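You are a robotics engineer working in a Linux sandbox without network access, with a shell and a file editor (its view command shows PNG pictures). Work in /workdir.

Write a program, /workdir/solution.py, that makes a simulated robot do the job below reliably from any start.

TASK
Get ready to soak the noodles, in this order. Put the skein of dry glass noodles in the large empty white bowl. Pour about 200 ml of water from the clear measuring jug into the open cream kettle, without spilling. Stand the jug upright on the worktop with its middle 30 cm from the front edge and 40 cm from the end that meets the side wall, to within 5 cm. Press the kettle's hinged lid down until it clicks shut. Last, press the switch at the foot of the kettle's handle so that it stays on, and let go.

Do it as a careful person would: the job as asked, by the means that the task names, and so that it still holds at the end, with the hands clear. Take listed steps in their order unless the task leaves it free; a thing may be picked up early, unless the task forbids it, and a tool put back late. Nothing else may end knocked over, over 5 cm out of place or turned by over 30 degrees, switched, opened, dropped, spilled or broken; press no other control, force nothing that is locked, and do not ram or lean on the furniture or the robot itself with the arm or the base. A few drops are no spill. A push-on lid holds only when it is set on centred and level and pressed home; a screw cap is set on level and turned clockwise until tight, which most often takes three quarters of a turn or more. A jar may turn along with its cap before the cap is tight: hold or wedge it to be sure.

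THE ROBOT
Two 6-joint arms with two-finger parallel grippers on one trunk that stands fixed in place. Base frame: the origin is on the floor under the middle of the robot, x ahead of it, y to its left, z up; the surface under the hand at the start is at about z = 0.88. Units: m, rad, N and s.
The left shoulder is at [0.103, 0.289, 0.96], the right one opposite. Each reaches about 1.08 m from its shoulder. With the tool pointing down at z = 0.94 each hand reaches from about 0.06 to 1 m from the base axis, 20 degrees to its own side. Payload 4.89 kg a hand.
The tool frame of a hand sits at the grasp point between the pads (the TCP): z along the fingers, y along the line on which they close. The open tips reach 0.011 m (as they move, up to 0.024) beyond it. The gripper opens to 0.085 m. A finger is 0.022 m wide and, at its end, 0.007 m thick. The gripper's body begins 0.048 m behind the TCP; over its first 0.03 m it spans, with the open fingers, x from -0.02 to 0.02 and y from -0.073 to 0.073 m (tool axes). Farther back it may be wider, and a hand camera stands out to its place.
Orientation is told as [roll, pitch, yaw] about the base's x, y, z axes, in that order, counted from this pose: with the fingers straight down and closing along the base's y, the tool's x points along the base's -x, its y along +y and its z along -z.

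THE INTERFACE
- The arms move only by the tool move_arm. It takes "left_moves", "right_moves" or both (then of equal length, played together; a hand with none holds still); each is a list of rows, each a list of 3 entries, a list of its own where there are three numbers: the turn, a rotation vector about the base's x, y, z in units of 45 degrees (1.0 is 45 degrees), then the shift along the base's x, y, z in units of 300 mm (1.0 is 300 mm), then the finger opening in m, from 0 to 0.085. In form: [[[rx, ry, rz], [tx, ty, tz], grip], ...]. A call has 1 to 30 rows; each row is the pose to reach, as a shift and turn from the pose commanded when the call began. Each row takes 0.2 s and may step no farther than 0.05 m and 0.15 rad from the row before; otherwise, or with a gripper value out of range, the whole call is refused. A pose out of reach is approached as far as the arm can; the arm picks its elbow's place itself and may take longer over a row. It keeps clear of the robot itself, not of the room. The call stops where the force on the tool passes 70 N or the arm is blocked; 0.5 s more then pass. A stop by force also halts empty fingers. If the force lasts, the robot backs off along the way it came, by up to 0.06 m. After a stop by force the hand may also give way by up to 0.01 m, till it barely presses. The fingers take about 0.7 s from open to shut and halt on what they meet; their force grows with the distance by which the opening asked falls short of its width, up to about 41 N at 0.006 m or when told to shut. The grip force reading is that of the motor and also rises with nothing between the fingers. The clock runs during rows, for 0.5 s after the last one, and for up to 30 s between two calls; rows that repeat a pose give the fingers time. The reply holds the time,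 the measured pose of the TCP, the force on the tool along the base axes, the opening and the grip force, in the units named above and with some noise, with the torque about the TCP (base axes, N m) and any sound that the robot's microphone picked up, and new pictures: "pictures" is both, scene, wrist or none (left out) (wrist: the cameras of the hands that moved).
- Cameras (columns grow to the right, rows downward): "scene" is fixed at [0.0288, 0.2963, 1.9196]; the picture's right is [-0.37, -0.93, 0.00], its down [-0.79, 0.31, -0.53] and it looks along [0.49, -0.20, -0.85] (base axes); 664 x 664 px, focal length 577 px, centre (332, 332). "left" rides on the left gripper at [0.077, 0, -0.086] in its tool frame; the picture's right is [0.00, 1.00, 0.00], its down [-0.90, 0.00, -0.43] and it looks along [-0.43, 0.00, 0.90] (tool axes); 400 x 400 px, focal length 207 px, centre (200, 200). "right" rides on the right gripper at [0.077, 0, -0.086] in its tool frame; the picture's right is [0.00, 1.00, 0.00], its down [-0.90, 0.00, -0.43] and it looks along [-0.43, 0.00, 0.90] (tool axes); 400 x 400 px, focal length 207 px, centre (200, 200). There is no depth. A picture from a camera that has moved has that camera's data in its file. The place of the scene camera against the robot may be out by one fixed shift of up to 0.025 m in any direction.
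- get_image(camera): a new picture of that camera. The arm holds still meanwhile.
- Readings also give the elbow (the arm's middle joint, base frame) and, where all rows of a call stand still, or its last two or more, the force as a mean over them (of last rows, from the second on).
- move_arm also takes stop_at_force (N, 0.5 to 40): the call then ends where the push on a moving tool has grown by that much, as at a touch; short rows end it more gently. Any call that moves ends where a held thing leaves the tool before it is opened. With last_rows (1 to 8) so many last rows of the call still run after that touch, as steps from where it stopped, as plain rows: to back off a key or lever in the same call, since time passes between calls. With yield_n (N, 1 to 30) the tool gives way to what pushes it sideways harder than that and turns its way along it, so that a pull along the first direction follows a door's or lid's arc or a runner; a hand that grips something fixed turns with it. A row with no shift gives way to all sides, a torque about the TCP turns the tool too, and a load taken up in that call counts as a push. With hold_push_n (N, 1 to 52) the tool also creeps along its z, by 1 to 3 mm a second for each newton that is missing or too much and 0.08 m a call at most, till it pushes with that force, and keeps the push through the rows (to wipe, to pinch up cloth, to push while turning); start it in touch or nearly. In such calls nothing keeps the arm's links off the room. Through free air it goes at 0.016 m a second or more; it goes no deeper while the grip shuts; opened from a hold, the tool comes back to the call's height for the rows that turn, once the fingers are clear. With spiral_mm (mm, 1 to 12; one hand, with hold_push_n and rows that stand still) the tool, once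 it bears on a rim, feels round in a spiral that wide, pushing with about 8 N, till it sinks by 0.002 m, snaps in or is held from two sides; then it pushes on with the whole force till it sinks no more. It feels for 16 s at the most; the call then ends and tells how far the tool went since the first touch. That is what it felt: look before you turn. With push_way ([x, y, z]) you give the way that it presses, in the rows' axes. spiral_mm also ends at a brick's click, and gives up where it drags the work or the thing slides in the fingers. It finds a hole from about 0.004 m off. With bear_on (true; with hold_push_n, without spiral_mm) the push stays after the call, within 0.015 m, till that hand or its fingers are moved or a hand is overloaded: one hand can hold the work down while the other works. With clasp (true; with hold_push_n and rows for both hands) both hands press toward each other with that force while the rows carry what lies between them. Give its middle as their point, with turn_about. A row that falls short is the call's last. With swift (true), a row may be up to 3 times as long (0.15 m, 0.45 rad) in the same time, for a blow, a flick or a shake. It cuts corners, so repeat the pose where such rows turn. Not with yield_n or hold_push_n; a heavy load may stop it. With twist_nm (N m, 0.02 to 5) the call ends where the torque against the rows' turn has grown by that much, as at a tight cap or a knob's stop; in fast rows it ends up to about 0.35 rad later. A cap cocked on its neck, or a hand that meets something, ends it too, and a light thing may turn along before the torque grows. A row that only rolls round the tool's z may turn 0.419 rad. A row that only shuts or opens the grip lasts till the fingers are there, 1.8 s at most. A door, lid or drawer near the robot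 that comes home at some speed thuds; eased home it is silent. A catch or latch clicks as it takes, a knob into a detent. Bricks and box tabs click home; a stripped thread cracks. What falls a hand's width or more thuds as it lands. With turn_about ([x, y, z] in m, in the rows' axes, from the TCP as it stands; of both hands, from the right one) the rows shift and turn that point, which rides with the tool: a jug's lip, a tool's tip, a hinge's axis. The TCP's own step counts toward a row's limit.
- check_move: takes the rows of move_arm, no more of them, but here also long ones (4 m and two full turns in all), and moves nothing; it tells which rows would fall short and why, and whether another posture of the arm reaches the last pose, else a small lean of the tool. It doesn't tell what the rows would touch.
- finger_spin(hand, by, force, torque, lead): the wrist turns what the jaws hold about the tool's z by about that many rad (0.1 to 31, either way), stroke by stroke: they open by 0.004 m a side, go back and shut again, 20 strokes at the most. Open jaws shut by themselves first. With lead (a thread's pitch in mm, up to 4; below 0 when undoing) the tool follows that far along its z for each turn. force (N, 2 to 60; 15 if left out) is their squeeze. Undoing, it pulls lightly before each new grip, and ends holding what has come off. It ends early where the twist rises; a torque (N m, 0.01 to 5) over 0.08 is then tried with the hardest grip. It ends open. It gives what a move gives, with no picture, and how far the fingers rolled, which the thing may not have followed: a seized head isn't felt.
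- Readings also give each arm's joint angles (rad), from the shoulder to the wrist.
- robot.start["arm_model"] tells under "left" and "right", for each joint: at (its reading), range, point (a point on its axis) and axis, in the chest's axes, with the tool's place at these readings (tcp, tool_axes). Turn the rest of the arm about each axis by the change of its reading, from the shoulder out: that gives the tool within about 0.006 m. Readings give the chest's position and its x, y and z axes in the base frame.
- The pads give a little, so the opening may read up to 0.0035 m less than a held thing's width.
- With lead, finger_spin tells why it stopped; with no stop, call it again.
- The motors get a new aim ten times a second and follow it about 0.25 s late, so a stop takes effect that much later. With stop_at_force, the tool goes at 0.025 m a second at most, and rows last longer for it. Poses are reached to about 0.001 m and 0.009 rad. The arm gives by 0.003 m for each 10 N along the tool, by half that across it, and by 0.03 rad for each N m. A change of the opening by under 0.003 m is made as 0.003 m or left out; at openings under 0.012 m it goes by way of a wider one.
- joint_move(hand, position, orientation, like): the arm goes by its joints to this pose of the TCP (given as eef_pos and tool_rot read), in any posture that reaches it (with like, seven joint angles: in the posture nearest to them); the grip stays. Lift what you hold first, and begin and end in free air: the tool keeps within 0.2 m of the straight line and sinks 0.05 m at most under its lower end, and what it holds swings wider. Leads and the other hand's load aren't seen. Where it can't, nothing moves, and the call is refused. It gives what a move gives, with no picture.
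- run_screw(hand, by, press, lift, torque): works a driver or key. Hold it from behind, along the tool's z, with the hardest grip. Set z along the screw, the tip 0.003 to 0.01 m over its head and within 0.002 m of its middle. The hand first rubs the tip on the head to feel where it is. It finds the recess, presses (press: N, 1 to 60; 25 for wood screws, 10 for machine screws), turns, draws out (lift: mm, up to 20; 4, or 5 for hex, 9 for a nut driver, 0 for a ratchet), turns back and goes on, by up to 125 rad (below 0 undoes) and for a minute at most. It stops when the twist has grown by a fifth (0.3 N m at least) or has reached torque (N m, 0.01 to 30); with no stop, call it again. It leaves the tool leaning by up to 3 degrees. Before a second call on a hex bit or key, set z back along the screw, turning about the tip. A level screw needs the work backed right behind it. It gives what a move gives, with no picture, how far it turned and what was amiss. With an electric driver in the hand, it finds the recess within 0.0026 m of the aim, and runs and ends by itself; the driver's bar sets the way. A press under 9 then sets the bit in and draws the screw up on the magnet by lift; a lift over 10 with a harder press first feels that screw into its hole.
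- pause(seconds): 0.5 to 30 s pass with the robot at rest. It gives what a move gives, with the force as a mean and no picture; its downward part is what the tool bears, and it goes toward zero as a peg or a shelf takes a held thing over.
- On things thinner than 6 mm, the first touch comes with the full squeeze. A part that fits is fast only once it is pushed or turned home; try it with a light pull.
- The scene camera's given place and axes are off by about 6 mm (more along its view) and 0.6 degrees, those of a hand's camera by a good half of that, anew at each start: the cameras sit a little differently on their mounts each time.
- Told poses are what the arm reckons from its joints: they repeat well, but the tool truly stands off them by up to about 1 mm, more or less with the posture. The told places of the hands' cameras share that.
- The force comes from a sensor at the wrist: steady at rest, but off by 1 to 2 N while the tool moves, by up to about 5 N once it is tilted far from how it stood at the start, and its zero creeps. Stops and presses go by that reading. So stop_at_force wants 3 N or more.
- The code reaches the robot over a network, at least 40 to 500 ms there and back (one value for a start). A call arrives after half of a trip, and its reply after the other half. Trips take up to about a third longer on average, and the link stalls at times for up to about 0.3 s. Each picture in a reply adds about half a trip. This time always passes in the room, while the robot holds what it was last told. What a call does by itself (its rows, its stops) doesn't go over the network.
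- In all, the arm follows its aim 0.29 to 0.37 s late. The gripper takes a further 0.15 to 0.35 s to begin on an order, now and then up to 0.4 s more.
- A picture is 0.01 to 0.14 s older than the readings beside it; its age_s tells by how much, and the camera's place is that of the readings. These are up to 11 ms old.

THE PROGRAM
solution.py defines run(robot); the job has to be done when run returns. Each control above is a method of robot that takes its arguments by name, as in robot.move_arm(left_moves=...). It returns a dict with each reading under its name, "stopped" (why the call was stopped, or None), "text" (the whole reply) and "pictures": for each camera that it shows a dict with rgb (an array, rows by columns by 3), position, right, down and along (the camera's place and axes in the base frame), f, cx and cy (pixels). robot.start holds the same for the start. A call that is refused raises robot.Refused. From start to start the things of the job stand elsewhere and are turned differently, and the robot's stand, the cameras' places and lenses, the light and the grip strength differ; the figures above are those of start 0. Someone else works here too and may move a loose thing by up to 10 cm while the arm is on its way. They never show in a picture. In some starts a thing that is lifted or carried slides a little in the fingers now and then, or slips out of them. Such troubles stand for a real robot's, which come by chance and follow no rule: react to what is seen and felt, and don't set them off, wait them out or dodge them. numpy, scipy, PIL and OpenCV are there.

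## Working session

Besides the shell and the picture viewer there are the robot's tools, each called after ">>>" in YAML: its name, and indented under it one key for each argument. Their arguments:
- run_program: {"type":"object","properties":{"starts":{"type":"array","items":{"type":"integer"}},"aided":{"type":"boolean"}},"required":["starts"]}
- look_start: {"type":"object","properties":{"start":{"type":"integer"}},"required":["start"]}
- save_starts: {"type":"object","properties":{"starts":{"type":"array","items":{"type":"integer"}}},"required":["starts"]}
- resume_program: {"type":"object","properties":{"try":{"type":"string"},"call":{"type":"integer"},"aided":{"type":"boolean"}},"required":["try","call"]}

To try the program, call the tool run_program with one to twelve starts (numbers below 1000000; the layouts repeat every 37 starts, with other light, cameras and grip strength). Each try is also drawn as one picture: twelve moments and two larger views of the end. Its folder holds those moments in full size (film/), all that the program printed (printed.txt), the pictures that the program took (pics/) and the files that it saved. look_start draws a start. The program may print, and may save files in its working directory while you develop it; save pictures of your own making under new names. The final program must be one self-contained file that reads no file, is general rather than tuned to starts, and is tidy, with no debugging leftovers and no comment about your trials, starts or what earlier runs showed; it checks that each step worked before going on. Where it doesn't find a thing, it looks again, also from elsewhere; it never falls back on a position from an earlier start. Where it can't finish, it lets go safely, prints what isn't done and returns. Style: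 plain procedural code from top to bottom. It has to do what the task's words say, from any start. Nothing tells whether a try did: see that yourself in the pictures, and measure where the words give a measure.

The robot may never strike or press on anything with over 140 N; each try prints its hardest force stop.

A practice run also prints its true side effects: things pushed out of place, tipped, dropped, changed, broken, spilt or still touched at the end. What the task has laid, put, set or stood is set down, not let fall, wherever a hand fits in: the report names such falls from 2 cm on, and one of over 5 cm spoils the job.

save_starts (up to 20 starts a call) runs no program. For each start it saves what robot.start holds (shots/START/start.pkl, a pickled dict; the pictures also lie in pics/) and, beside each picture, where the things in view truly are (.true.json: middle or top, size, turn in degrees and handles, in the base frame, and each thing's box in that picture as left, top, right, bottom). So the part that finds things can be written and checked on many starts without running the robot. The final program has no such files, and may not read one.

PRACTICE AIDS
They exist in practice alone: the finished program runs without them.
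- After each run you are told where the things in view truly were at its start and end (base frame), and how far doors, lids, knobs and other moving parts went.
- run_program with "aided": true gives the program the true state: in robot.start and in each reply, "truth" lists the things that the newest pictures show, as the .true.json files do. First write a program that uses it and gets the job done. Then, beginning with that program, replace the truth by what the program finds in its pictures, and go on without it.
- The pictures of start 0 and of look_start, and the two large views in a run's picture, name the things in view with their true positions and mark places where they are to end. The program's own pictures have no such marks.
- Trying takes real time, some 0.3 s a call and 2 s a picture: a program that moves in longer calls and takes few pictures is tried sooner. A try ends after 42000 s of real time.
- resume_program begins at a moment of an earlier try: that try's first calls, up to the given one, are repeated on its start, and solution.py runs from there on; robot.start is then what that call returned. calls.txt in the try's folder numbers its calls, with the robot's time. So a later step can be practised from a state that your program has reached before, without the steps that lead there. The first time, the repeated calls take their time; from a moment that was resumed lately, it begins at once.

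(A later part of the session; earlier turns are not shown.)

```bash
cd /workdir && cat src/d_job.py
```

```text
# ---------------------------------------------------------------- planning

def gap_to_cone(points, place, foot, rim, height, hollow=False):
    """Distance from points to an upright tapered vessel."""
    out = np.hypot(points[:, 0] - place[0], points[:, 1] - place[1])
    level = points[:, 2] - TOP
    share = ((out - foot) * (rim - foot) + level * height) / ((rim - foot) ** 2 + height ** 2)
    share = np.clip(share, 0.0, 1.0)
    gap = np.hypot(out - foot - share * (rim - foot), level - share * height)
    inside = out < foot + share * (rim - foot)
    return gap if hollow else np.where(inside, np.where(level > height, level - height, -gap), gap)


def wall_gap(room, points):
    return (at(room["corner"]["place"]) - points) @ along(room["corner"]["yaw"] + 90.0)


def room_to_spare(bot, hand, room, point, axes, at_work=None):
    """The least margin at a pose to the arm's limits, the wall, and the jug and bowl unless at work there."""
    spare, forearm_end, wrist = posture(bot, hand, point, axes)
    balls, radii = point + HAND_BALLS[:, :3] @ axes.T, HAND_BALLS[:, 3]
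    gaps = [wall_gap(room, balls),
            gap_to_cone(balls, room["bowl"]["place"], BOWL_FOOT, BOWL_RADIUS, BOWL_HEIGHT, at_work == "bowl")]
    if at_work != "jug":
        jug = room["jug"]
        gaps += [gap_to_cone(balls, at(jug["place"]) + out * along(jug["yaw"]), foot, rim, JUG_HEIGHT)
                 for out, foot, rim in ((0.0, JUG_FOOT, JUG_RIM), (0.085, 0.018, 0.018), (-0.045, 0.005, 0.028))]
    return min((np.min(gaps, axis=0) - radii)[2 if at_work == "bowl" else 0:].min(), spare / 2,
               wall_gap(room, forearm_end) - 0.07, (WRIST_TURN - abs(wrist)) / 500,
               apart(point - HAND_LENGTH * axes[:, 2], arm_base(bot, hand)) - WRIST_NEAREST)


def leaning(bot, hand, place, lean):
    """The turn that draws the wrist back toward its shoulder, so that the tool reaches farther."""
    return turn(along(bearing_of(at(place) - arm_base(bot, hand)) - 90.0), lean)


def overhead(bot, hand, place, pitch=90.0):
    """A pose from which the hand's camera looks down on a place."""
    for lean in (0, 10, 20, 30):
        tip = leaning(bot, hand, place, lean)
        point, axes = at(place, 0.07) + tip @ [0.03, 0.0, 0.23], tip @ aim(0, pitch)
        if posture(bot, hand, point, axes)[0] > 0.02:
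            break
    return point, axes


def plan_pick(bot, hand, room):
    """Pose for taking the skein across its width, and the way back from it; leans only to make room."""
    point = at(room["skein"]["place"], 0.024)
    plans = []
    for flip, lean, tilt in lattice((0, 180), (0, -12, 12, -24, 24), (0, -8, 8, -16, 16)):
        axes = aim(room["skein"]["yaw"] + flip, 90 + lean) @ turn([1, 0, 0], tilt)
        spare = min(room_to_spare(bot, hand, room, point - back * axes[:, 2], axes) for back in (0, 0.05, 0.1, 0.19))
        wrist = posture(bot, hand, point, axes)[2]
        plans.append((min(spare, 0.025) - 0.0003 * abs(lean) - 0.0007 * abs(tilt) - 0.00002 * abs(wrist), axes))
    merit, axes = max(plans, key=lambda plan: plan[0])
    print("plan_pick", hand, round(merit, 3), axes[:, 2].round(2))  # DEV
    return point, axes, -axes[:, 2]


def plan_drop(bot, hand, room):
    """Pose for laying the held skein in the bowl, and the way back from it."""
    point = at(room["bowl"]["place"], 0.045)
    plans = []
    for lean, spin in lattice((0, 12, 24), np.arange(-180, 180, 15)):
        axes = leaning(bot, hand, point, lean) @ turn(UP, spin) @ bot["taken with"]
        spare = min(room_to_spare(bot, hand, room, point + UP * lift, axes, "bowl") for lift in (0.005, 0.16))
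        wrist = posture(bot, hand, point, axes)[2]
        plans.append((min(spare, 0.012) - 0.0003 * lean - 0.00002 * abs(wrist), axes))
    merit, axes = max(plans, key=lambda plan: plan[0])
    print("plan_drop", hand, round(merit, 3), axes[:, 2].round(2))  # DEV
    return point, axes, UP


def goal_place(room):
    """Where the jug's axis is to stand; the handle draws the jug's middle a little its way."""
    corner = room["corner"]
    middle = at(corner["place"]) + GOAL_FROM_FRONT * along(corner["yaw"]) - GOAL_FROM_WALL * along(corner["yaw"] + 90)
    return (middle - 0.007 * along(HANDLE_WAY))[:2]


def slide_path(jug, spot, spin, flip):
    """Places, yaws and tool poses of a jug that is slid by the top of its handle, first aside and then round."""
    count = int(max(abs(spin) / 2.2, apart(spot, jug["place"]) / 0.004, 6))
    path = []
    for share in np.arange(count + 1) / count:
        aside, around = (1 - np.cos(np.pi * np.clip([share / 0.7, (share - 0.2) / 0.8], 0, 1))) / 2
        place, yaw = jug["place"] + aside * (spot - jug["place"]), jug["yaw"] + around * spin
        path.append((place, yaw, at(place, 0.115) + 0.092 * along(yaw), aim(yaw + flip)))
    return path


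def plan_slide(bot, room, spot):
    """The roomiest way to slide the jug to a spot with its handle to the left: spin and the hand's flip."""
    jug, bowl = room["jug"], room["bowl"]["place"]
    short = wrap(HANDLE_WAY - jug["yaw"])
    plans = []
    for spin, flip in lattice((short, short - np.copysign(360, short)), (0, 180)):
        spare = min(min(room_to_spare(bot, "left", room, point, axes, "jug"), apart(point, bowl) - 0.11)
                    for _, _, point, axes in slide_path(jug, spot, spin, flip))
        plans.append((min(spare, 0.02) - 0.00004 * (abs(spin) + flip / 3), spin, flip))
    print("plan_slide", np.round(max(plans), 3), spot)  # DEV
    return max(plans)[1:]


def holding(origin, axes):
    """Tool pose that holds the jug at this pose, by its handle and from the side."""
    grip_axes = aim(-90, 30)
    return origin + axes @ ([JUG_BAR, 0, 0.085] - 0.011 * grip_axes[:, 2]), axes @ grip_axes


def side_view(jug):
    """Tool pose with the camera low in front of the jug."""
    axes = aim(jug["yaw"] - 90, 40)
    camera = at(jug["place"], 0.10) - 0.215 * along(jug["yaw"] - 90) + 0.02 * along(jug["yaw"])
    return camera - axes @ CAMERA_IN_TOOL, axes


def side_room(bot, room, jug):
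    """The margin for coming at the jug from the side, which needs it near its goal and turned the right way."""
    point, axes = holding(at(jug["place"]), turn(UP, jug["yaw"]))
    poses = side_view(jug), (point, axes), (point - 0.07 * axes[:, 2] + 0.012 * along(jug["yaw"]), axes)
    ahead, left = jug["place"] - goal_place(room)
    return min(min(room_to_spare(bot, "left", room, *one, "jug") for one in poses), jug["place"][0] - 0.50,
               0.04 - ahead, 0.09 - abs(left + 0.03), apart(jug["place"], room["bowl"]["place"]) - 0.15,
               (20 - abs(wrap(jug["yaw"] - HANDLE_WAY))) / 500)


def staging_spot(bot, room):
    """A free spot beside the jug's goal, where the hand can take it from the side."""
    goal = goal_place(room)

    def merit(spot):
        spare = side_room(bot, room, {"place": spot, "yaw": HANDLE_WAY})
        return (min(spare, 0.035) - 0.2 * max(0, 0.075 - apart(spot, goal)) - 0.02 * apart(spot, room["jug"]["place"])
                - 0.3 * max(0, 0.24 - apart(spot, room["bowl"]["place"])))

    return max(goal + lattice(np.arange(-0.12, 0.011, 0.01), np.arange(-0.10, 0.031, 0.01)), key=merit)


def pouring(place, heading, tilt):
    """Tool pose with the tilted jug's lip just over the mouth of a kettle at this place."""
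    axes = turn(UP, heading + 180) @ turn([0, 1, 0], -tilt)
    height = np.interp(tilt, [0, 30, 40, 50, 60, 70, 80], [0.16, 0.095, 0.075, 0.058, 0.044, 0.033, 0.027])
    lip = at(place, KETTLE_RIM + height) - 0.015 * along(heading)
    return holding(lip - axes @ JUG_LIP, axes)


# ---------------------------------------------------------------- looking

def look(bot, hand):
    reply = bot["robot"].get_image(camera=hand)
    record(bot, reply, hand)  # DEV
    return study(reply["pictures"][hand], bot["mount"][hand], opening(bot, hand))


def search(bot, hand, room, name, near=None):
    """Look for a thing from one lookout after another, beginning where it was last seen."""
    corner = room["corner"]["place"]
    lookouts = list(corner + lattice((0.15, 0.30), (-0.22, -0.45, -0.70, -0.95)))
    if near is not None:
        lookouts = [near] + sorted(lookouts, key=lambda place: apart(place, near))
    rise(bot, hand, 0.30)
    for place in lookouts:
        point, axes = overhead(bot, hand, place, 55 if name == "kettle" else 90)
        if posture(bot, hand, point, axes)[0] > 0 and wall_gap(room, point) > 0.15:
            move(bot, hand, point, axes)
            found = FINDERS[name]([look(bot, hand)], room)
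            report(name, found)  # DEV
            if found:
                room[name] = found
                return
    raise NotDone("the %s can't be found" % name)


def close_in(bot, hand, room, name, plan, gaps):
    """Near the pose of plan() by stages, finding the thing anew at each; gives that pose, corrected."""
    for _ in range(5):
        point, axes, back = plan()
        go(bot, hand, point + gaps[0] * back, axes, step=0.025)
        for gap in gaps:
            if gap != gaps[0]:
                move(bot, hand, point + gap * back, axes, stop_at_force=6)
            old, found = room[name], FINDERS[name]([look(bot, hand)], room, room[name]["place"])
            report(name, found)  # DEV
            if not found:
                break
            room[name] = found
            spin = wrap(2 * (found["yaw"] - old["yaw"])) / 2 if name == "skein" else wrap(found["yaw"] - old["yaw"])
            if apart(found["place"], old["place"]) > 0.02 or abs(spin) > 15:
                break
            point, axes = at(found["place"]) + turn(UP, spin) @ (point - at(old["place"])), turn(UP, spin) @ axes
        else:
            return point, axes
        shift(bot, hand, (gaps[0] - gap) * back)
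        if not found:
            search(bot, hand, room, name, old["place"])
    raise NotDone("the %s isn't seen at one place twice" % name)


def view_jug(bot, room):
    """Find the jug from above, where the way of its handle shows best."""
    rise(bot, "left", 0.30)
    bot["grip"]["left"] = 0.085
    close_in(bot, "left", room, "jug", lambda: overhead(bot, "left", room["jug"]["place"]) + (UP,), [0.0])


def view_kettle(bot, room):
    def plan():
        axes = aim(room["kettle"]["yaw"] + 90, 60)
        camera = at(room["kettle"]["place"], 0.30) - 0.29 * along(room["kettle"]["yaw"] + 90)
        return camera - axes @ CAMERA_IN_TOOL, axes, UP

    rise(bot, "left", 0.28)
    bot["grip"]["left"] = 0.085
    close_in(bot, "left", room, "kettle", plan, [0.0])


def survey(bot, room):
    """Find the worktop's corner and the things, in the first pictures or else from elsewhere."""
    pictures = bot["robot"].start["pictures"]
    for hand in ("left", "right"):
        record(bot, bot["robot"].start, hand, "start")  # DEV
        bot["mount"][hand] = find_mount(pictures[hand])
    views = [study(pictures[hand], mount) for hand, mount in bot["mount"].items()]
    park(bot, "right")
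    room["corner"] = find_corner(views)
    for place in ((0.35, 0.30), (0.30, 0.20), (0.45, 0.35)):
        if not room["corner"]:
            go(bot, "left", at(place, 0.45), aim(0))
            room["corner"] = find_corner([look(bot, "left")])
    report("corner", room["corner"])  # DEV
    if not room["corner"]:
        raise NotDone("the worktop's corner can't be found")
    for name, finder in FINDERS.items():
        room[name] = finder(views, room)
        report(name, room[name])  # DEV
        if not room[name]:
            search(bot, "left", room, name)
    view_jug(bot, room)


# ---------------------------------------------------------------- the skein

def take_skein(bot, hand, room):
    """Lift the skein. Tells whether it is in the hand."""
    bot["grip"][hand] = 0.085
    point, axes = close_in(bot, hand, room, "skein", lambda: plan_pick(bot, hand, room), [0.19, 0.095])
    bot["grip"][hand] = 0.076
    move(bot, hand, point - 0.05 * axes[:, 2], axes, stop_at_force=6)
    move(bot, hand, point, axes, stop_at_force=6)
    if pose(bot, hand)[0][2] < point[2] + 0.005 and set_grip(bot, hand, SKEIN_GRIP) > LEAST_OPENING["skein"]:
        bot["held"], bot["taken with"] = "skein", axes
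    else:
        set_grip(bot, hand, 0.076)
    go(bot, hand, point - 0.19 * axes[:, 2], axes, step=0.02)
    return bot["held"] is not None


def lay_skein(bot, hand, room):
    """Lower the skein until it bears on the bowl, and let go."""
    for _ in range(4):
        point, axes = close_in(bot, hand, room, "bowl", lambda: plan_drop(bot, hand, room), [0.16, 0.09])
        arrived = move(bot, hand, point, axes, stop_at_force=4)
        if not arrived and pose(bot, hand)[0][2] > point[2] + 0.016:
            move(bot, hand, point, axes, stop_at_force=4)
        if bot["reply"]["stopped"] and pose(bot, hand)[0][2] < point[2] + 0.04:
            bot["held"] = None
            set_grip(bot, hand, 0.068)
            return
        rise(bot, hand, 0.20)
    raise NotDone("the skein doesn't come to rest in the bowl")


def skein_is_in_bowl(bot, hand, room):
    rise(bot, hand, 0.20)
    view = look(bot, hand)
    room["bowl"] = find_bowl([view], room, room["bowl"]["place"]) or room["bowl"]
    inside = bowl_holds_skein(view, room["bowl"])  # DEV
    print("in bowl", inside, FITS["inbowl"])  # DEV
    return bowl_holds_skein(view, room["bowl"])


def noodles_into_bowl(bot, room):
    for _ in range(5):
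        hand = min(("left", "right"), key=lambda one: max(
            apart(arm_base(bot, one), room[name]["place"]) for name in ("skein", "bowl")))
        park(bot, "right" if hand == "left" else "left")
        bot["hand"] = hand
        try:
            if not take_skein(bot, hand, room):
                continue
            lay_skein(bot, hand, room)
            last_held = room["bowl"]["place"]
        except Slipped:
            last_held = pose(bot, hand)[0][:2]
            rise(bot, hand, 0.30)
            go(bot, hand, *overhead(bot, hand, room["bowl"]["place"]))
        if skein_is_in_bowl(bot, hand, room):
            park(bot, "right")
            bot["hand"] = "left"
            return
        bot["grip"][hand] = 0.085
        search(bot, hand, room, "skein", last_held)
    raise NotDone("the skein can't be got into the bowl")


# ---------------------------------------------------------------- the jug

def slide_jug(bot, room, spot):
    """Take the top of the handle, and slide the jug to a spot with the handle to the left."""
    def plan():
        chosen[:] = plan_slide(bot, room, spot)
        return slide_path(room["jug"], spot, *chosen)[0][2:] + (UP,)

    chosen = []
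    bot["grip"]["left"] = 0.06
    point, axes = close_in(bot, "left", room, "jug", plan, [0.11])
    go(bot, "left", point + UP * 0.06, axes)
    move(bot, "left", point, axes, stop_at_force=5)
    if pose(bot, "left")[0][2] < point[2] + 0.004 and abs(set_grip(bot, "left", 0.0) - 0.022) < 0.004:
        spin = chosen[0] + wrap(HANDLE_WAY - room["jug"]["yaw"] - chosen[0])
        path = slide_path(room["jug"], spot, spin, chosen[1])
        poses = [(point + UP * 0.003, axes) for _, _, point, axes in path]
        if follow(bot, "left", poses + [path[-1][2:]]):
            room["jug"] = {"place": spot, "yaw": HANDLE_WAY}
    set_grip(bot, "left", 0.06)
    rise(bot, "left", 0.22)


def measure_water(bot, room):
    """Get the jug to stand side-on to the hand, and read from its level how much it holds."""
    for _ in range(6):
        view_jug(bot, room)
        if side_room(bot, room, room["jug"]) < 0.005:
            slide_jug(bot, room, staging_spot(bot, room))
            continue
        point, axes = side_view(room["jug"])
        go(bot, "left", at(point, 0.24), axes)
        go(bot, "left", point + UP * 0.07, axes)
        move(bot, "left", point, axes, stop_at_force=6)
        found = find_level(look(bot, "left"), room["jug"])
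        report("level", found)  # DEV
        if found:
            room["jug"], room["level"] = found, found["level"]
            return millilitres(found["level"])
    raise NotDone("the water level can't be read")


def back_off_jug(bot, height):
    """Open, and draw the fingers out of the handle at the height at which they went in."""
    bot["held"] = None
    set_grip(bot, "left", 0.022)
    bot["grip"]["left"] = 0.03
    point, axes = pose(bot, "left")
    out = along(heading_of(axes) + 90)
    point = np.append(point[:2], min(point[2], height)) + 0.004 * out
    move(bot, "left", point, axes, stop_at_force=6)
    move(bot, "left", point - 0.065 * axes[:, 2] + 0.004 * out, axes, step=0.012)


def take_jug(bot, room):
    """Lift the jug by its handle. Tells whether it is in the hand."""
    jug = room["jug"]
    point, axes = holding(at(jug["place"]), turn(UP, jug["yaw"]))
    out = along(jug["yaw"])
    bot["grip"]["left"] = 0.032
    go(bot, "left", point - 0.07 * axes[:, 2] + 0.012 * out + 0.01 * UP, axes)
    go(bot, "left", point - 0.05 * axes[:, 2] + 0.004 * out, axes)
    found = find_level(look(bot, "left"), jug)
    report("level", found)  # DEV
    if not found or apart(found["place"], jug["place"]) > 0.007:
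        shift(bot, "left", -0.02 * axes[:, 2])
        return False
    if move(bot, "left", point + 0.004 * out, axes, stop_at_force=6):
        bot["grip"]["left"] = 0.022
        move(bot, "left", point, axes)
        if LEAST_OPENING["jug"] < set_grip(bot, "left", 0.0) < 0.015:
            bot["held"] = "jug"
            go(bot, "left", at(point, 0.30), axes, step=0.012, gentle=True)
            return True
    back_off_jug(bot, point[2])
    return False


def pour(bot, room, first, last):
    """Tilt the held jug over the kettle, from short of where the water starts to run up to the last tilt."""
    for _ in range(3):
        go(bot, "left", at(room["kettle"]["place"] + [-0.29, -0.10], 0.30), holding(UP, turn(UP, 90))[1],
           step=0.015, swing=2.5, gentle=True)
        found = find_kettle([look(bot, "left")], room, room["kettle"]["place"])
        report("kettle", found)  # DEV
        if not found or apart(found["place"], room["kettle"]["place"]) < 0.015:
            break
        room["kettle"] = found
    place, heading, ready = room["kettle"]["place"], room["kettle"]["yaw"] - 3, first - 12
    # The jug is tilted short of the kettle, where the arm has room by the wall.
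    shares = (1 - np.cos(np.pi * np.arange(31) / 30)) / 2
    tipping = [pouring(place + [-0.22 + 0.02 * s, -0.14 + 0.10 * s], heading, s * ready) for s in shares]
    go(bot, "left", *tipping[0], step=0.015, swing=2.5, gentle=True)
    reached = follow(bot, "left", tipping[1:]) and move(bot, "left", *pouring(place, heading, ready), step=0.012, gentle=True)
    if reached:
        look(bot, "left")  # DEV
        tilts = np.linspace(ready, last, int((last - ready) / 0.45) + 2)
        if follow(bot, "left", [pouring(place, heading, tilt) for tilt in tilts[1:]]):
            bot["reply"] = bot["robot"].pause(seconds=4)
        move(bot, "left", *pouring(place, heading, (ready + last) / 2), swing=1.2)
        move(bot, "left", *pouring(place, heading, ready), swing=1.2)
    go(bot, "left", *tipping[-1], step=0.015, gentle=True)
    follow(bot, "left", tipping[::-1])
    if not reached:
        raise NotDone("the jug can't be brought over the kettle")


def stand_jug(bot, room):
    """Lower the held jug at its goal until the worktop bears it, and let go."""
    goal = goal_place(room)
    # The jug hangs a little in the fingers; the hand leans against that.
    point, axes = holding(at(goal), turn(UP, HANDLE_WAY) @ turn([0, 1, 0], 2))
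    go(bot, "left", at(point, 0.30), axes, step=0.02, swing=3, gentle=True)
    go(bot, "left", point + UP * 0.05, axes, step=0.02, gentle=True)
    look(bot, "left")  # DEV
    move(bot, "left", point - UP * 0.015, axes, step=0.003, stop_at_force=8)
    room["jug"] = {"place": goal, "yaw": HANDLE_WAY}
    back_off_jug(bot, point[2])


def water_into_kettle(bot, room):
    view_kettle(bot, room)
    full = water = measure_water(bot, room)
    keep, extra = max(full - POUR_ML, 0.0), 0.0
    for _ in range(6):
        try:
            if take_jug(bot, room):
                first, last = np.interp([water, keep], KEEPS_ML, KEEPS_TILT)
                print("POUR water %.0f keep %.0f first %.1f last %.1f extra %.1f" % (water, keep, first, last, extra))  # DEV
                pour(bot, room, first, last + extra)
                room["level"] = level_of(keep)
                stand_jug(bot, room)
                water = measure_water(bot, room)
                extra = min(extra + 0.7 * (last - np.interp(water, KEEPS_ML, KEEPS_TILT)), 5.0)
            else:
                water = measure_water(bot, room)
        except Slipped:
            back_off_jug(bot, np.inf)
            water = measure_water(bot, room)
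        print("POURED %.0f of %.0f" % (full - water, full))  # DEV
        if full - water > 0.9 * POUR_ML:
            return
    raise NotDone("only %.0f ml went into the kettle" % (full - water))


def jug_to_its_place(bot, room):
    for _ in range(4):
        if apart(room["jug"]["place"], goal_place(room)) < 0.02:
            return
        view_jug(bot, room)
        slide_jug(bot, room, goal_place(room))
        view_jug(bot, room)
    raise NotDone("the jug doesn't stay at its place")


# ---------------------------------------------------------------- the kettle

def press(bot, depth, forces):
    """Push straight down, harder by steps, until there is a click. Tells whether there was one."""
    top = pose(bot, "left")[0]
    for force in forces:
        if move(bot, "left", top - UP * depth, step=0.002, stop_at_force=force) or "click" in bot["heard"]:
            break
    move(bot, "left", top)
    return "click" in bot["heard"]


def fingertip_on_lid(kettle, axes, angle, out, above):
    """Tool pose with the shut fingers' tip so far out from the hinge and above the lid, open by this angle."""
    tip = turn(UP, kettle["yaw"]) @ (LID_HINGE + turn([0, 1, 0], angle) @ [-out, 0, above])
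    return at(kettle["place"]) + tip - 0.018 * axes[:, 2], axes


def shut_lid(bot, room):
    """Tip the lid over from behind, and press its knob down."""
    bot["heard"] = ""
    for _ in range(3):
        view_kettle(bot, room)
        kettle = room["kettle"]
        low, steep = aim(kettle["yaw"] + 90, 24), aim(kettle["yaw"] + 90, 40)
        behind = fingertip_on_lid(kettle, low, LID_OPEN, 0.105, 0.05)[0]
        bot["grip"]["left"] = 0.0
        go(bot, "left", behind - 0.14 * along(kettle["yaw"] + 90), low)
        go(bot, "left", behind, low)
        angles = np.arange(LID_OPEN + 12, 35, -3)
        follow(bot, "left", [fingertip_on_lid(kettle, low, angle, 0.105, 0.02) for angle in angles], stop_at_force=8)
        go(bot, "left", *fingertip_on_lid(kettle, steep, 0, 0.0745, 0.06))
        clicked = press(bot, 0.05, (8, 15, 25, 40))
        shift(bot, "left", -0.12 * along(kettle["yaw"] + 90))
        if clicked:
            return
    raise NotDone("the lid doesn't click shut")


def switch_on(bot, room):
    for _ in range(3):
        view_kettle(bot, room)
        kettle = room["kettle"]
        paddle = at(kettle["place"], SWITCH_HEIGHT) + SWITCH_RADIUS * along(kettle["yaw"] + SWITCH_BEARING)
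        axes = aim(kettle["yaw"] + 100, 55)
        above = paddle + UP * 0.025 - FINGERTIP * axes[:, 2]
        bot["grip"]["left"], bot["heard"] = 0.0, ""
        go(bot, "left", above - 0.07 * axes[:, 2], axes)
        go(bot, "left", above, axes, step=0.015)
        press(bot, 0.045, (10, 18, 30))
        go(bot, "left", above - 0.07 * axes[:, 2], axes)
        lit = lamp_is_lit(look(bot, "left"), paddle)
        print("lamp", lit, FITS["lamp"], bot["heard"])  # DEV
        if lit:
            return
    raise NotDone("the switch doesn't stay on")


# ---------------------------------------------------------------- the job

def let_go(bot, room):
    """Set down whatever is in the hand, and take the hand away."""
    hand = bot["hand"]
    if bot["held"] == "jug":
        stand_jug(bot, room)
    elif bot["held"] == "skein":
        rise(bot, hand, 0.20)
        go(bot, hand, at(room["skein"]["place"], 0.20), bot["taken with"])
        move(bot, hand, at(room["skein"]["place"], 0.024), stop_at_force=4)
        bot["held"] = None
        set_grip(bot, hand, 0.076)
    park(bot, hand)


def run(robot):
    bot = {"robot": robot, "reply": robot.start, "mount": {}, "grip": {"left": 0.085, "right": 0.085},
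           "hand": "left", "held": None, "heard": ""}
    # Until it is read, the jug is taken to hold somewhat more than is to be poured.
    room = {"level": level_of(1.3 * POUR_ML)}
    steps = [(survey, "finding the things"), (noodles_into_bowl, "skein into the bowl"),
             (water_into_kettle, "water into the kettle"), (jug_to_its_place, "jug to its place"),
             (shut_lid, "lid shut"), (switch_on, "kettle switched on")]
    steps = steps[:STEPS]  # DEV
    for number, (step, _) in enumerate(steps):
        try:
            print("STEP", _)  # DEV
            step(bot, room)
        except (NotDone, robot.Refused) as trouble:
            print("Stopped: %s. Not done: %s." % (trouble, ", ".join(words for _, words in steps[number:])))
            break
    try:
        let_go(bot, room)
    except (NotDone, Slipped, robot.Refused) as trouble:
        print("The hand couldn't be taken clear:", trouble)
```

```bash
cd /workdir && cat dev/mock.py && cat dev/build.py && cat src/dev_log2.py && ls dev shots | head -120
```

```text
from lib import *
import io,contextlib,traceback
from scipy.spatial.transform import Rotation as Rot
src=''.join(open('/workdir/src/'+n+'.py').read() for n in('a_head','b_see','c_find','d_job'))
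src=''.join(l for l in src.splitlines(True) if not l.rstrip().endswith('# DEV') or 'print("plan' in l)
def trial(s,seed=None,verbose=False):
    g={}; exec(compile(src,'job','exec'),g); globals().update({k:v for k,v in g.items() if k in('at','along','apart','wrap','aim','turn','UP','TOOL_DOWN','posture','heading_of','HAND_BALLS','gap_to_cone')})
    st,tr=start(s); T={n:true(tr,n) for n in('skein','bowl','jug','kettle')}; T['bowl'][2]=0
    corner=np.array([T['kettle'][0]-.665,T['kettle'][1]+.253])
    if seed is not None:
        rg=np.random.default_rng(seed*100+s); n=['skein','bowl','jug'][seed%3]
        for _ in range(100):
            p=T[n][:2]+rg.uniform(.05,.1)*U(rg.uniform(0,360)); R={'skein':.05,'bowl':.095,'jug':.085}
            if all(apart(p,T[m])>R[n]+R[m]+.01 for m in R if m!=n) and corner[0]+R[n]*.7<p[0]<corner[0]+.40-R[n]*.7 and p[1]<corner[1]-R[n]-.02: T[n][:2]=p; break
    W={'water':270.,'min':{},'t':0}
    def note(k,v,f): 
        if v<W['min'].get(k,(9,))[0]: W['min'][k]=(round(v,3),f)
    class Robot:
        class Refused(Exception): pass
        def __init__(s):
            s.start=st; s.P={h:(np.array(st[h+'_eef_pos']),Rot.from_euler('xyz',st[h+'_tool_rot']).as_matrix()@TOOL_DOWN) for h in('left','right')}; s.w={'left':.085,'right':.085}; s.held=None
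        def rep(s,stopped=None,heard=None):
            r={'stopped':stopped,'heard':heard}
            for h,(p,a) in s.P.items(): r[h+'_eef_pos']=p; r[h+'_tool_rot']=Rot.from_matrix(a@TOOL_DOWN.T).as_euler('xyz'); r[h+'_grip_width']=s.w[h]
            return r
        def pause(s,seconds): W['water']=70; return s.rep()
        def move_arm(s,pictures=None,stop_at_force=None,**k):
            (h,rows),=k.items(); h=h[:-6]; p0,a0=s.P[h]; assert 1<=len(rows)<=30
            fn=[f.name for f in traceback.extract_stack() if f.filename=='job' and f.name not in('follow','move','go','shift','rise','set_grip')][-2:]
            W['t']+=.2*len(rows)+.7
            for r in rows:
                p=p0+.3*np.array(r[1]); a=Rot.from_rotvec(np.array(r[0])*np.pi/4).as_matrix()@a0; q,b=s.P[h]
                assert np.linalg.norm(p-q)<.046 and Rot.from_matrix(a@b.T).magnitude()<.14,(fn,np.linalg.norm(p-q),Rot.from_matrix(a@b.T).magnitude())
                s.P[h]=p,a
                sp,fe,wr=posture({'robot':s},h,p,a); note('reach',sp,fn); note('self',apart(p-.242*a[:,2],g['arm_base']({'robot':s},h))-.225+max(0,p[2]-1.08)*.4,fn); note('fold',(70-abs(wrap(heading_of(a)-g['arm_bearing']({'robot':s},h,p,a))))/100 if abs(a[2,2])<.55 and h=='left' and abs(a[2,1])<.2 else 1,fn); note('wrist',(180-abs(wr))/100,fn); note('wall',corner[1]-fe[1]-.06,fn)
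                B=p+HAND_BALLS[:,:3]@a.T; note('handwall',(corner[1]-B[:,1]-HAND_BALLS[:,3]).min(),fn)
                if s.held!='jug' and not set(fn)&{'take_jug','slide_jug','back_off_jug'}: note('jug',(np.minimum(gap_to_cone(B,T['jug'],.05,.06,.145),gap_to_cone(B,T['jug'][:2]+.085*U(T['jug'][2]),.018,.018,.145))-HAND_BALLS[:,3]).min(),fn)
                note('bowl',(gap_to_cone(B,T['bowl'],.035,.0945,.085,True)-HAND_BALLS[:,3])[2:].min(),fn)
                if s.held=='top': note('jugbowl',min(apart(p,T['bowl'])-.105,apart(T['jug'],T['bowl'])-.15),fn); note('far',corner[0]+.45-p[0],fn)
                if s.held=='top': y=heading_of(a)+s.off; T['jug']=np.r_[p[:2]-.092*U(y),wrap(y)]
                if s.held=='jug': T['jug']=np.r_[p[:2]-.094*U(heading_of(a)+90)+.0095*U(heading_of(a)),heading_of(a)+90]
                w=r[2]
                if w>s.w[h]+.001: s.held=None
                if not s.held and w<s.w[h]:
                    if 'take_skein' in fn and w<.054: s.held='skein'; w=.0536
                    if 'slide_jug' in fn and w==0: s.held='top'; w=.022; s.off=T['jug'][2]-heading_of(a)
                    if 'take_jug' in fn and w==0: s.held='jug'; w=.0099
                    s.w[h]=w
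                elif not s.held: s.w[h]=w
                if 'lay_skein' in fn and s.held and p[2]<.935: s.P[h]=np.r_[p[:2],.935],a; return s.rep('f')
                if 'press' in fn and stop_at_force: return s.rep('f','click')
            return s.rep()
    g['look']=lambda bot,hand:None; g['find_mount']=lambda p:0; g['study']=lambda *a:None
    g['find_corner']=lambda v:{'place':corner,'yaw':0.}
    for n in T: g['FINDERS'][n]=g['find_'+n]=(lambda n:lambda v,room,near=None:{'place':T[n][:2].copy(),'yaw':T[n][2]})(n)
    g['find_level']=lambda v,j:dict(j,level=g['level_of'](W['water'])); g['bowl_holds_skein']=lambda *a:True; g['lamp_is_lit']=lambda *a:True
    out=io.StringIO()
    with contextlib.redirect_stdout(out): g['run'](Robot())
    lim={'self':.01,'fold':.05,'reach':.015,'wrist':.08,'wall':.015,'handwall':.02,'jug':.015,'bowl':.003,'jugbowl':.01,'far':.02}
    print(s,seed,'t%.0f'%W['t'],out.getvalue().replace('\n',' | ').replace('plan_',''),{k:(float(v[0]),v[1]) for k,v in W['min'].items() if verbose or v[0]<lim[k]})
if __name__=='__main__':
    for seed in [None if a=='n' else int(a) for a in sys.argv[1:]]:
        for s in STARTS: trial(s,seed)
import sys,re
mode=sys.argv[1]
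rd=lambda n:open('/workdir/src/'+n+'.py').read()
if mode=='dev':
    s=rd('a_head')+rd('dev_log2')+rd('b_see')+rd('c_find')+rd('d_job')
    if len(sys.argv)>2: s=s.replace('STEPS = 9','STEPS = '+sys.argv[2])
else:
    s=rd('a_head')+rd('b_see')+rd('c_find')+rd('d_job')
    s=''.join(l for l in s.splitlines(True) if not l.rstrip().endswith('# DEV'))
open('/workdir/solution.py','w').write(s)
compile(s,'solution.py','exec')
print(len(s.splitlines()),'lines')

import pickle, sys
DEV = {"n": 0, "truth": {}}
STEPS = 9
import builtins
def print(*a):
    with open("log.txt", "a") as f: builtins.print(*a, file=f)
    if str(a[0]).startswith(("POURED", "Stopped", "The hand")): builtins.print(*a)
NAMES = {"skein": "skein of dry glass noodles", "bowl": "soaking bowl", "jug": "measuring jug", "level": "measuring jug", "kettle": "kettle"}
def log(bot, hand):
    r = bot["reply"]
    extra = [l[:130] for l in r["text"].split("\n") if not l.startswith(("clock", "left_", "right_", "chest", "pictures", "left joints", "right joints"))]
    print("  t=%.1f" % r["clock"], hand[0], r[hand + "_eef_pos"], r[hand + "_tool_rot"], "F", r[hand + "_force"], "T", r[hand + "_ft_torque"], "w", r[hand + "_grip_width"], r[hand + "_finger_force"], "!! %s" % extra if extra else "")
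def record(bot, reply, camera, tag=None):
    DEV["n"] += 1
    if tag is None:
        f = sys._getframe(2)
        tag = f.f_code.co_name
        if tag in ("close_in", "search"):
            tag = tag[:6].strip("_") + "_" + f.f_locals["name"] + ("%03d" % round(1000 * f.f_locals["gap"]) if tag == "close_in" else "")
    truth = {x["name"]: x for x in reply.get("truth") or []}
    DEV["truth"].update(truth)
    pic = dict(reply["pictures"][camera]); rgb = pic.pop("rgb")
    name = "v%02d_%s" % (DEV["n"], tag)
    cv2.imwrite(name + ".png", rgb[..., ::-1])
    pickle.dump(dict(pic=pic, truth=truth, camera=camera, read={k: v for k, v in bot["reply"].items() if k not in ("pictures", "truth", "arm_model")}), open(name + ".pkl", "wb"))
    print(" pic", name, {k[:7]: (v.get("centre"), v.get("yaw"), v.get("tilt")) for k, v in truth.items() if k[:3] in ("ske", "soa", "mea")})
def report(name, found):
    text = "SEE %s " % name
    fits = FITS.get(name) or []
    if found:
        text += "%s yaw %.0f " % (found["place"].round(3), found["yaw"])
        if name == "level": text += "ml %.0f " % millilitres(found["level"])
        t = DEV["truth"].get(NAMES.get(name))
        if t:
            p = np.array(t["centre"][:2]) - {"jug": 0.0145, "level": 0.0145, "kettle": 0.0315}.get(name, 0) * along(t["yaw"])[:2]
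            m = 2 if name == "skein" else 1
            text += "err %s %.0f " % (((found["place"] - p) * 1000).round(), 0 if name == "bowl" else wrap(m * (found["yaw"] - t["yaw"])) / m)
    else:
        text += "NONE "
    print(text, "merit", [round(float(f[1] if len(f) > 1 else f[0]), 2) for f in fits][:4])
dev:
build.py
e1.py
e2.py
e3.py
e4.py
e5.py
kin.py
lib.py
lib0.py
m0.png
m1.png
m2.png
m3.png
mo.pkl
mock.py
mont.py
mounts.pkl
rect.py
search.py
show.py
t1.py
t10.py
t11.py
t12.py
t13.py
t14.py
t15.py
t16.py
t2.py
t3.py
t4.py
t5.py
t6.py
t7.py
t8.py
t9.py
tab.py
v.png
v1.png

shots:
0
1
10
11
12
14
15
16
17
18
19
2
21
22
23
24
25
26
27
28
29
3
30
31
32
33
34
35
36
37
38
39
4
40
41
42
43
44
45
46
47
48
49
5
51
52
53
54
55
58
6
7
8
9
```

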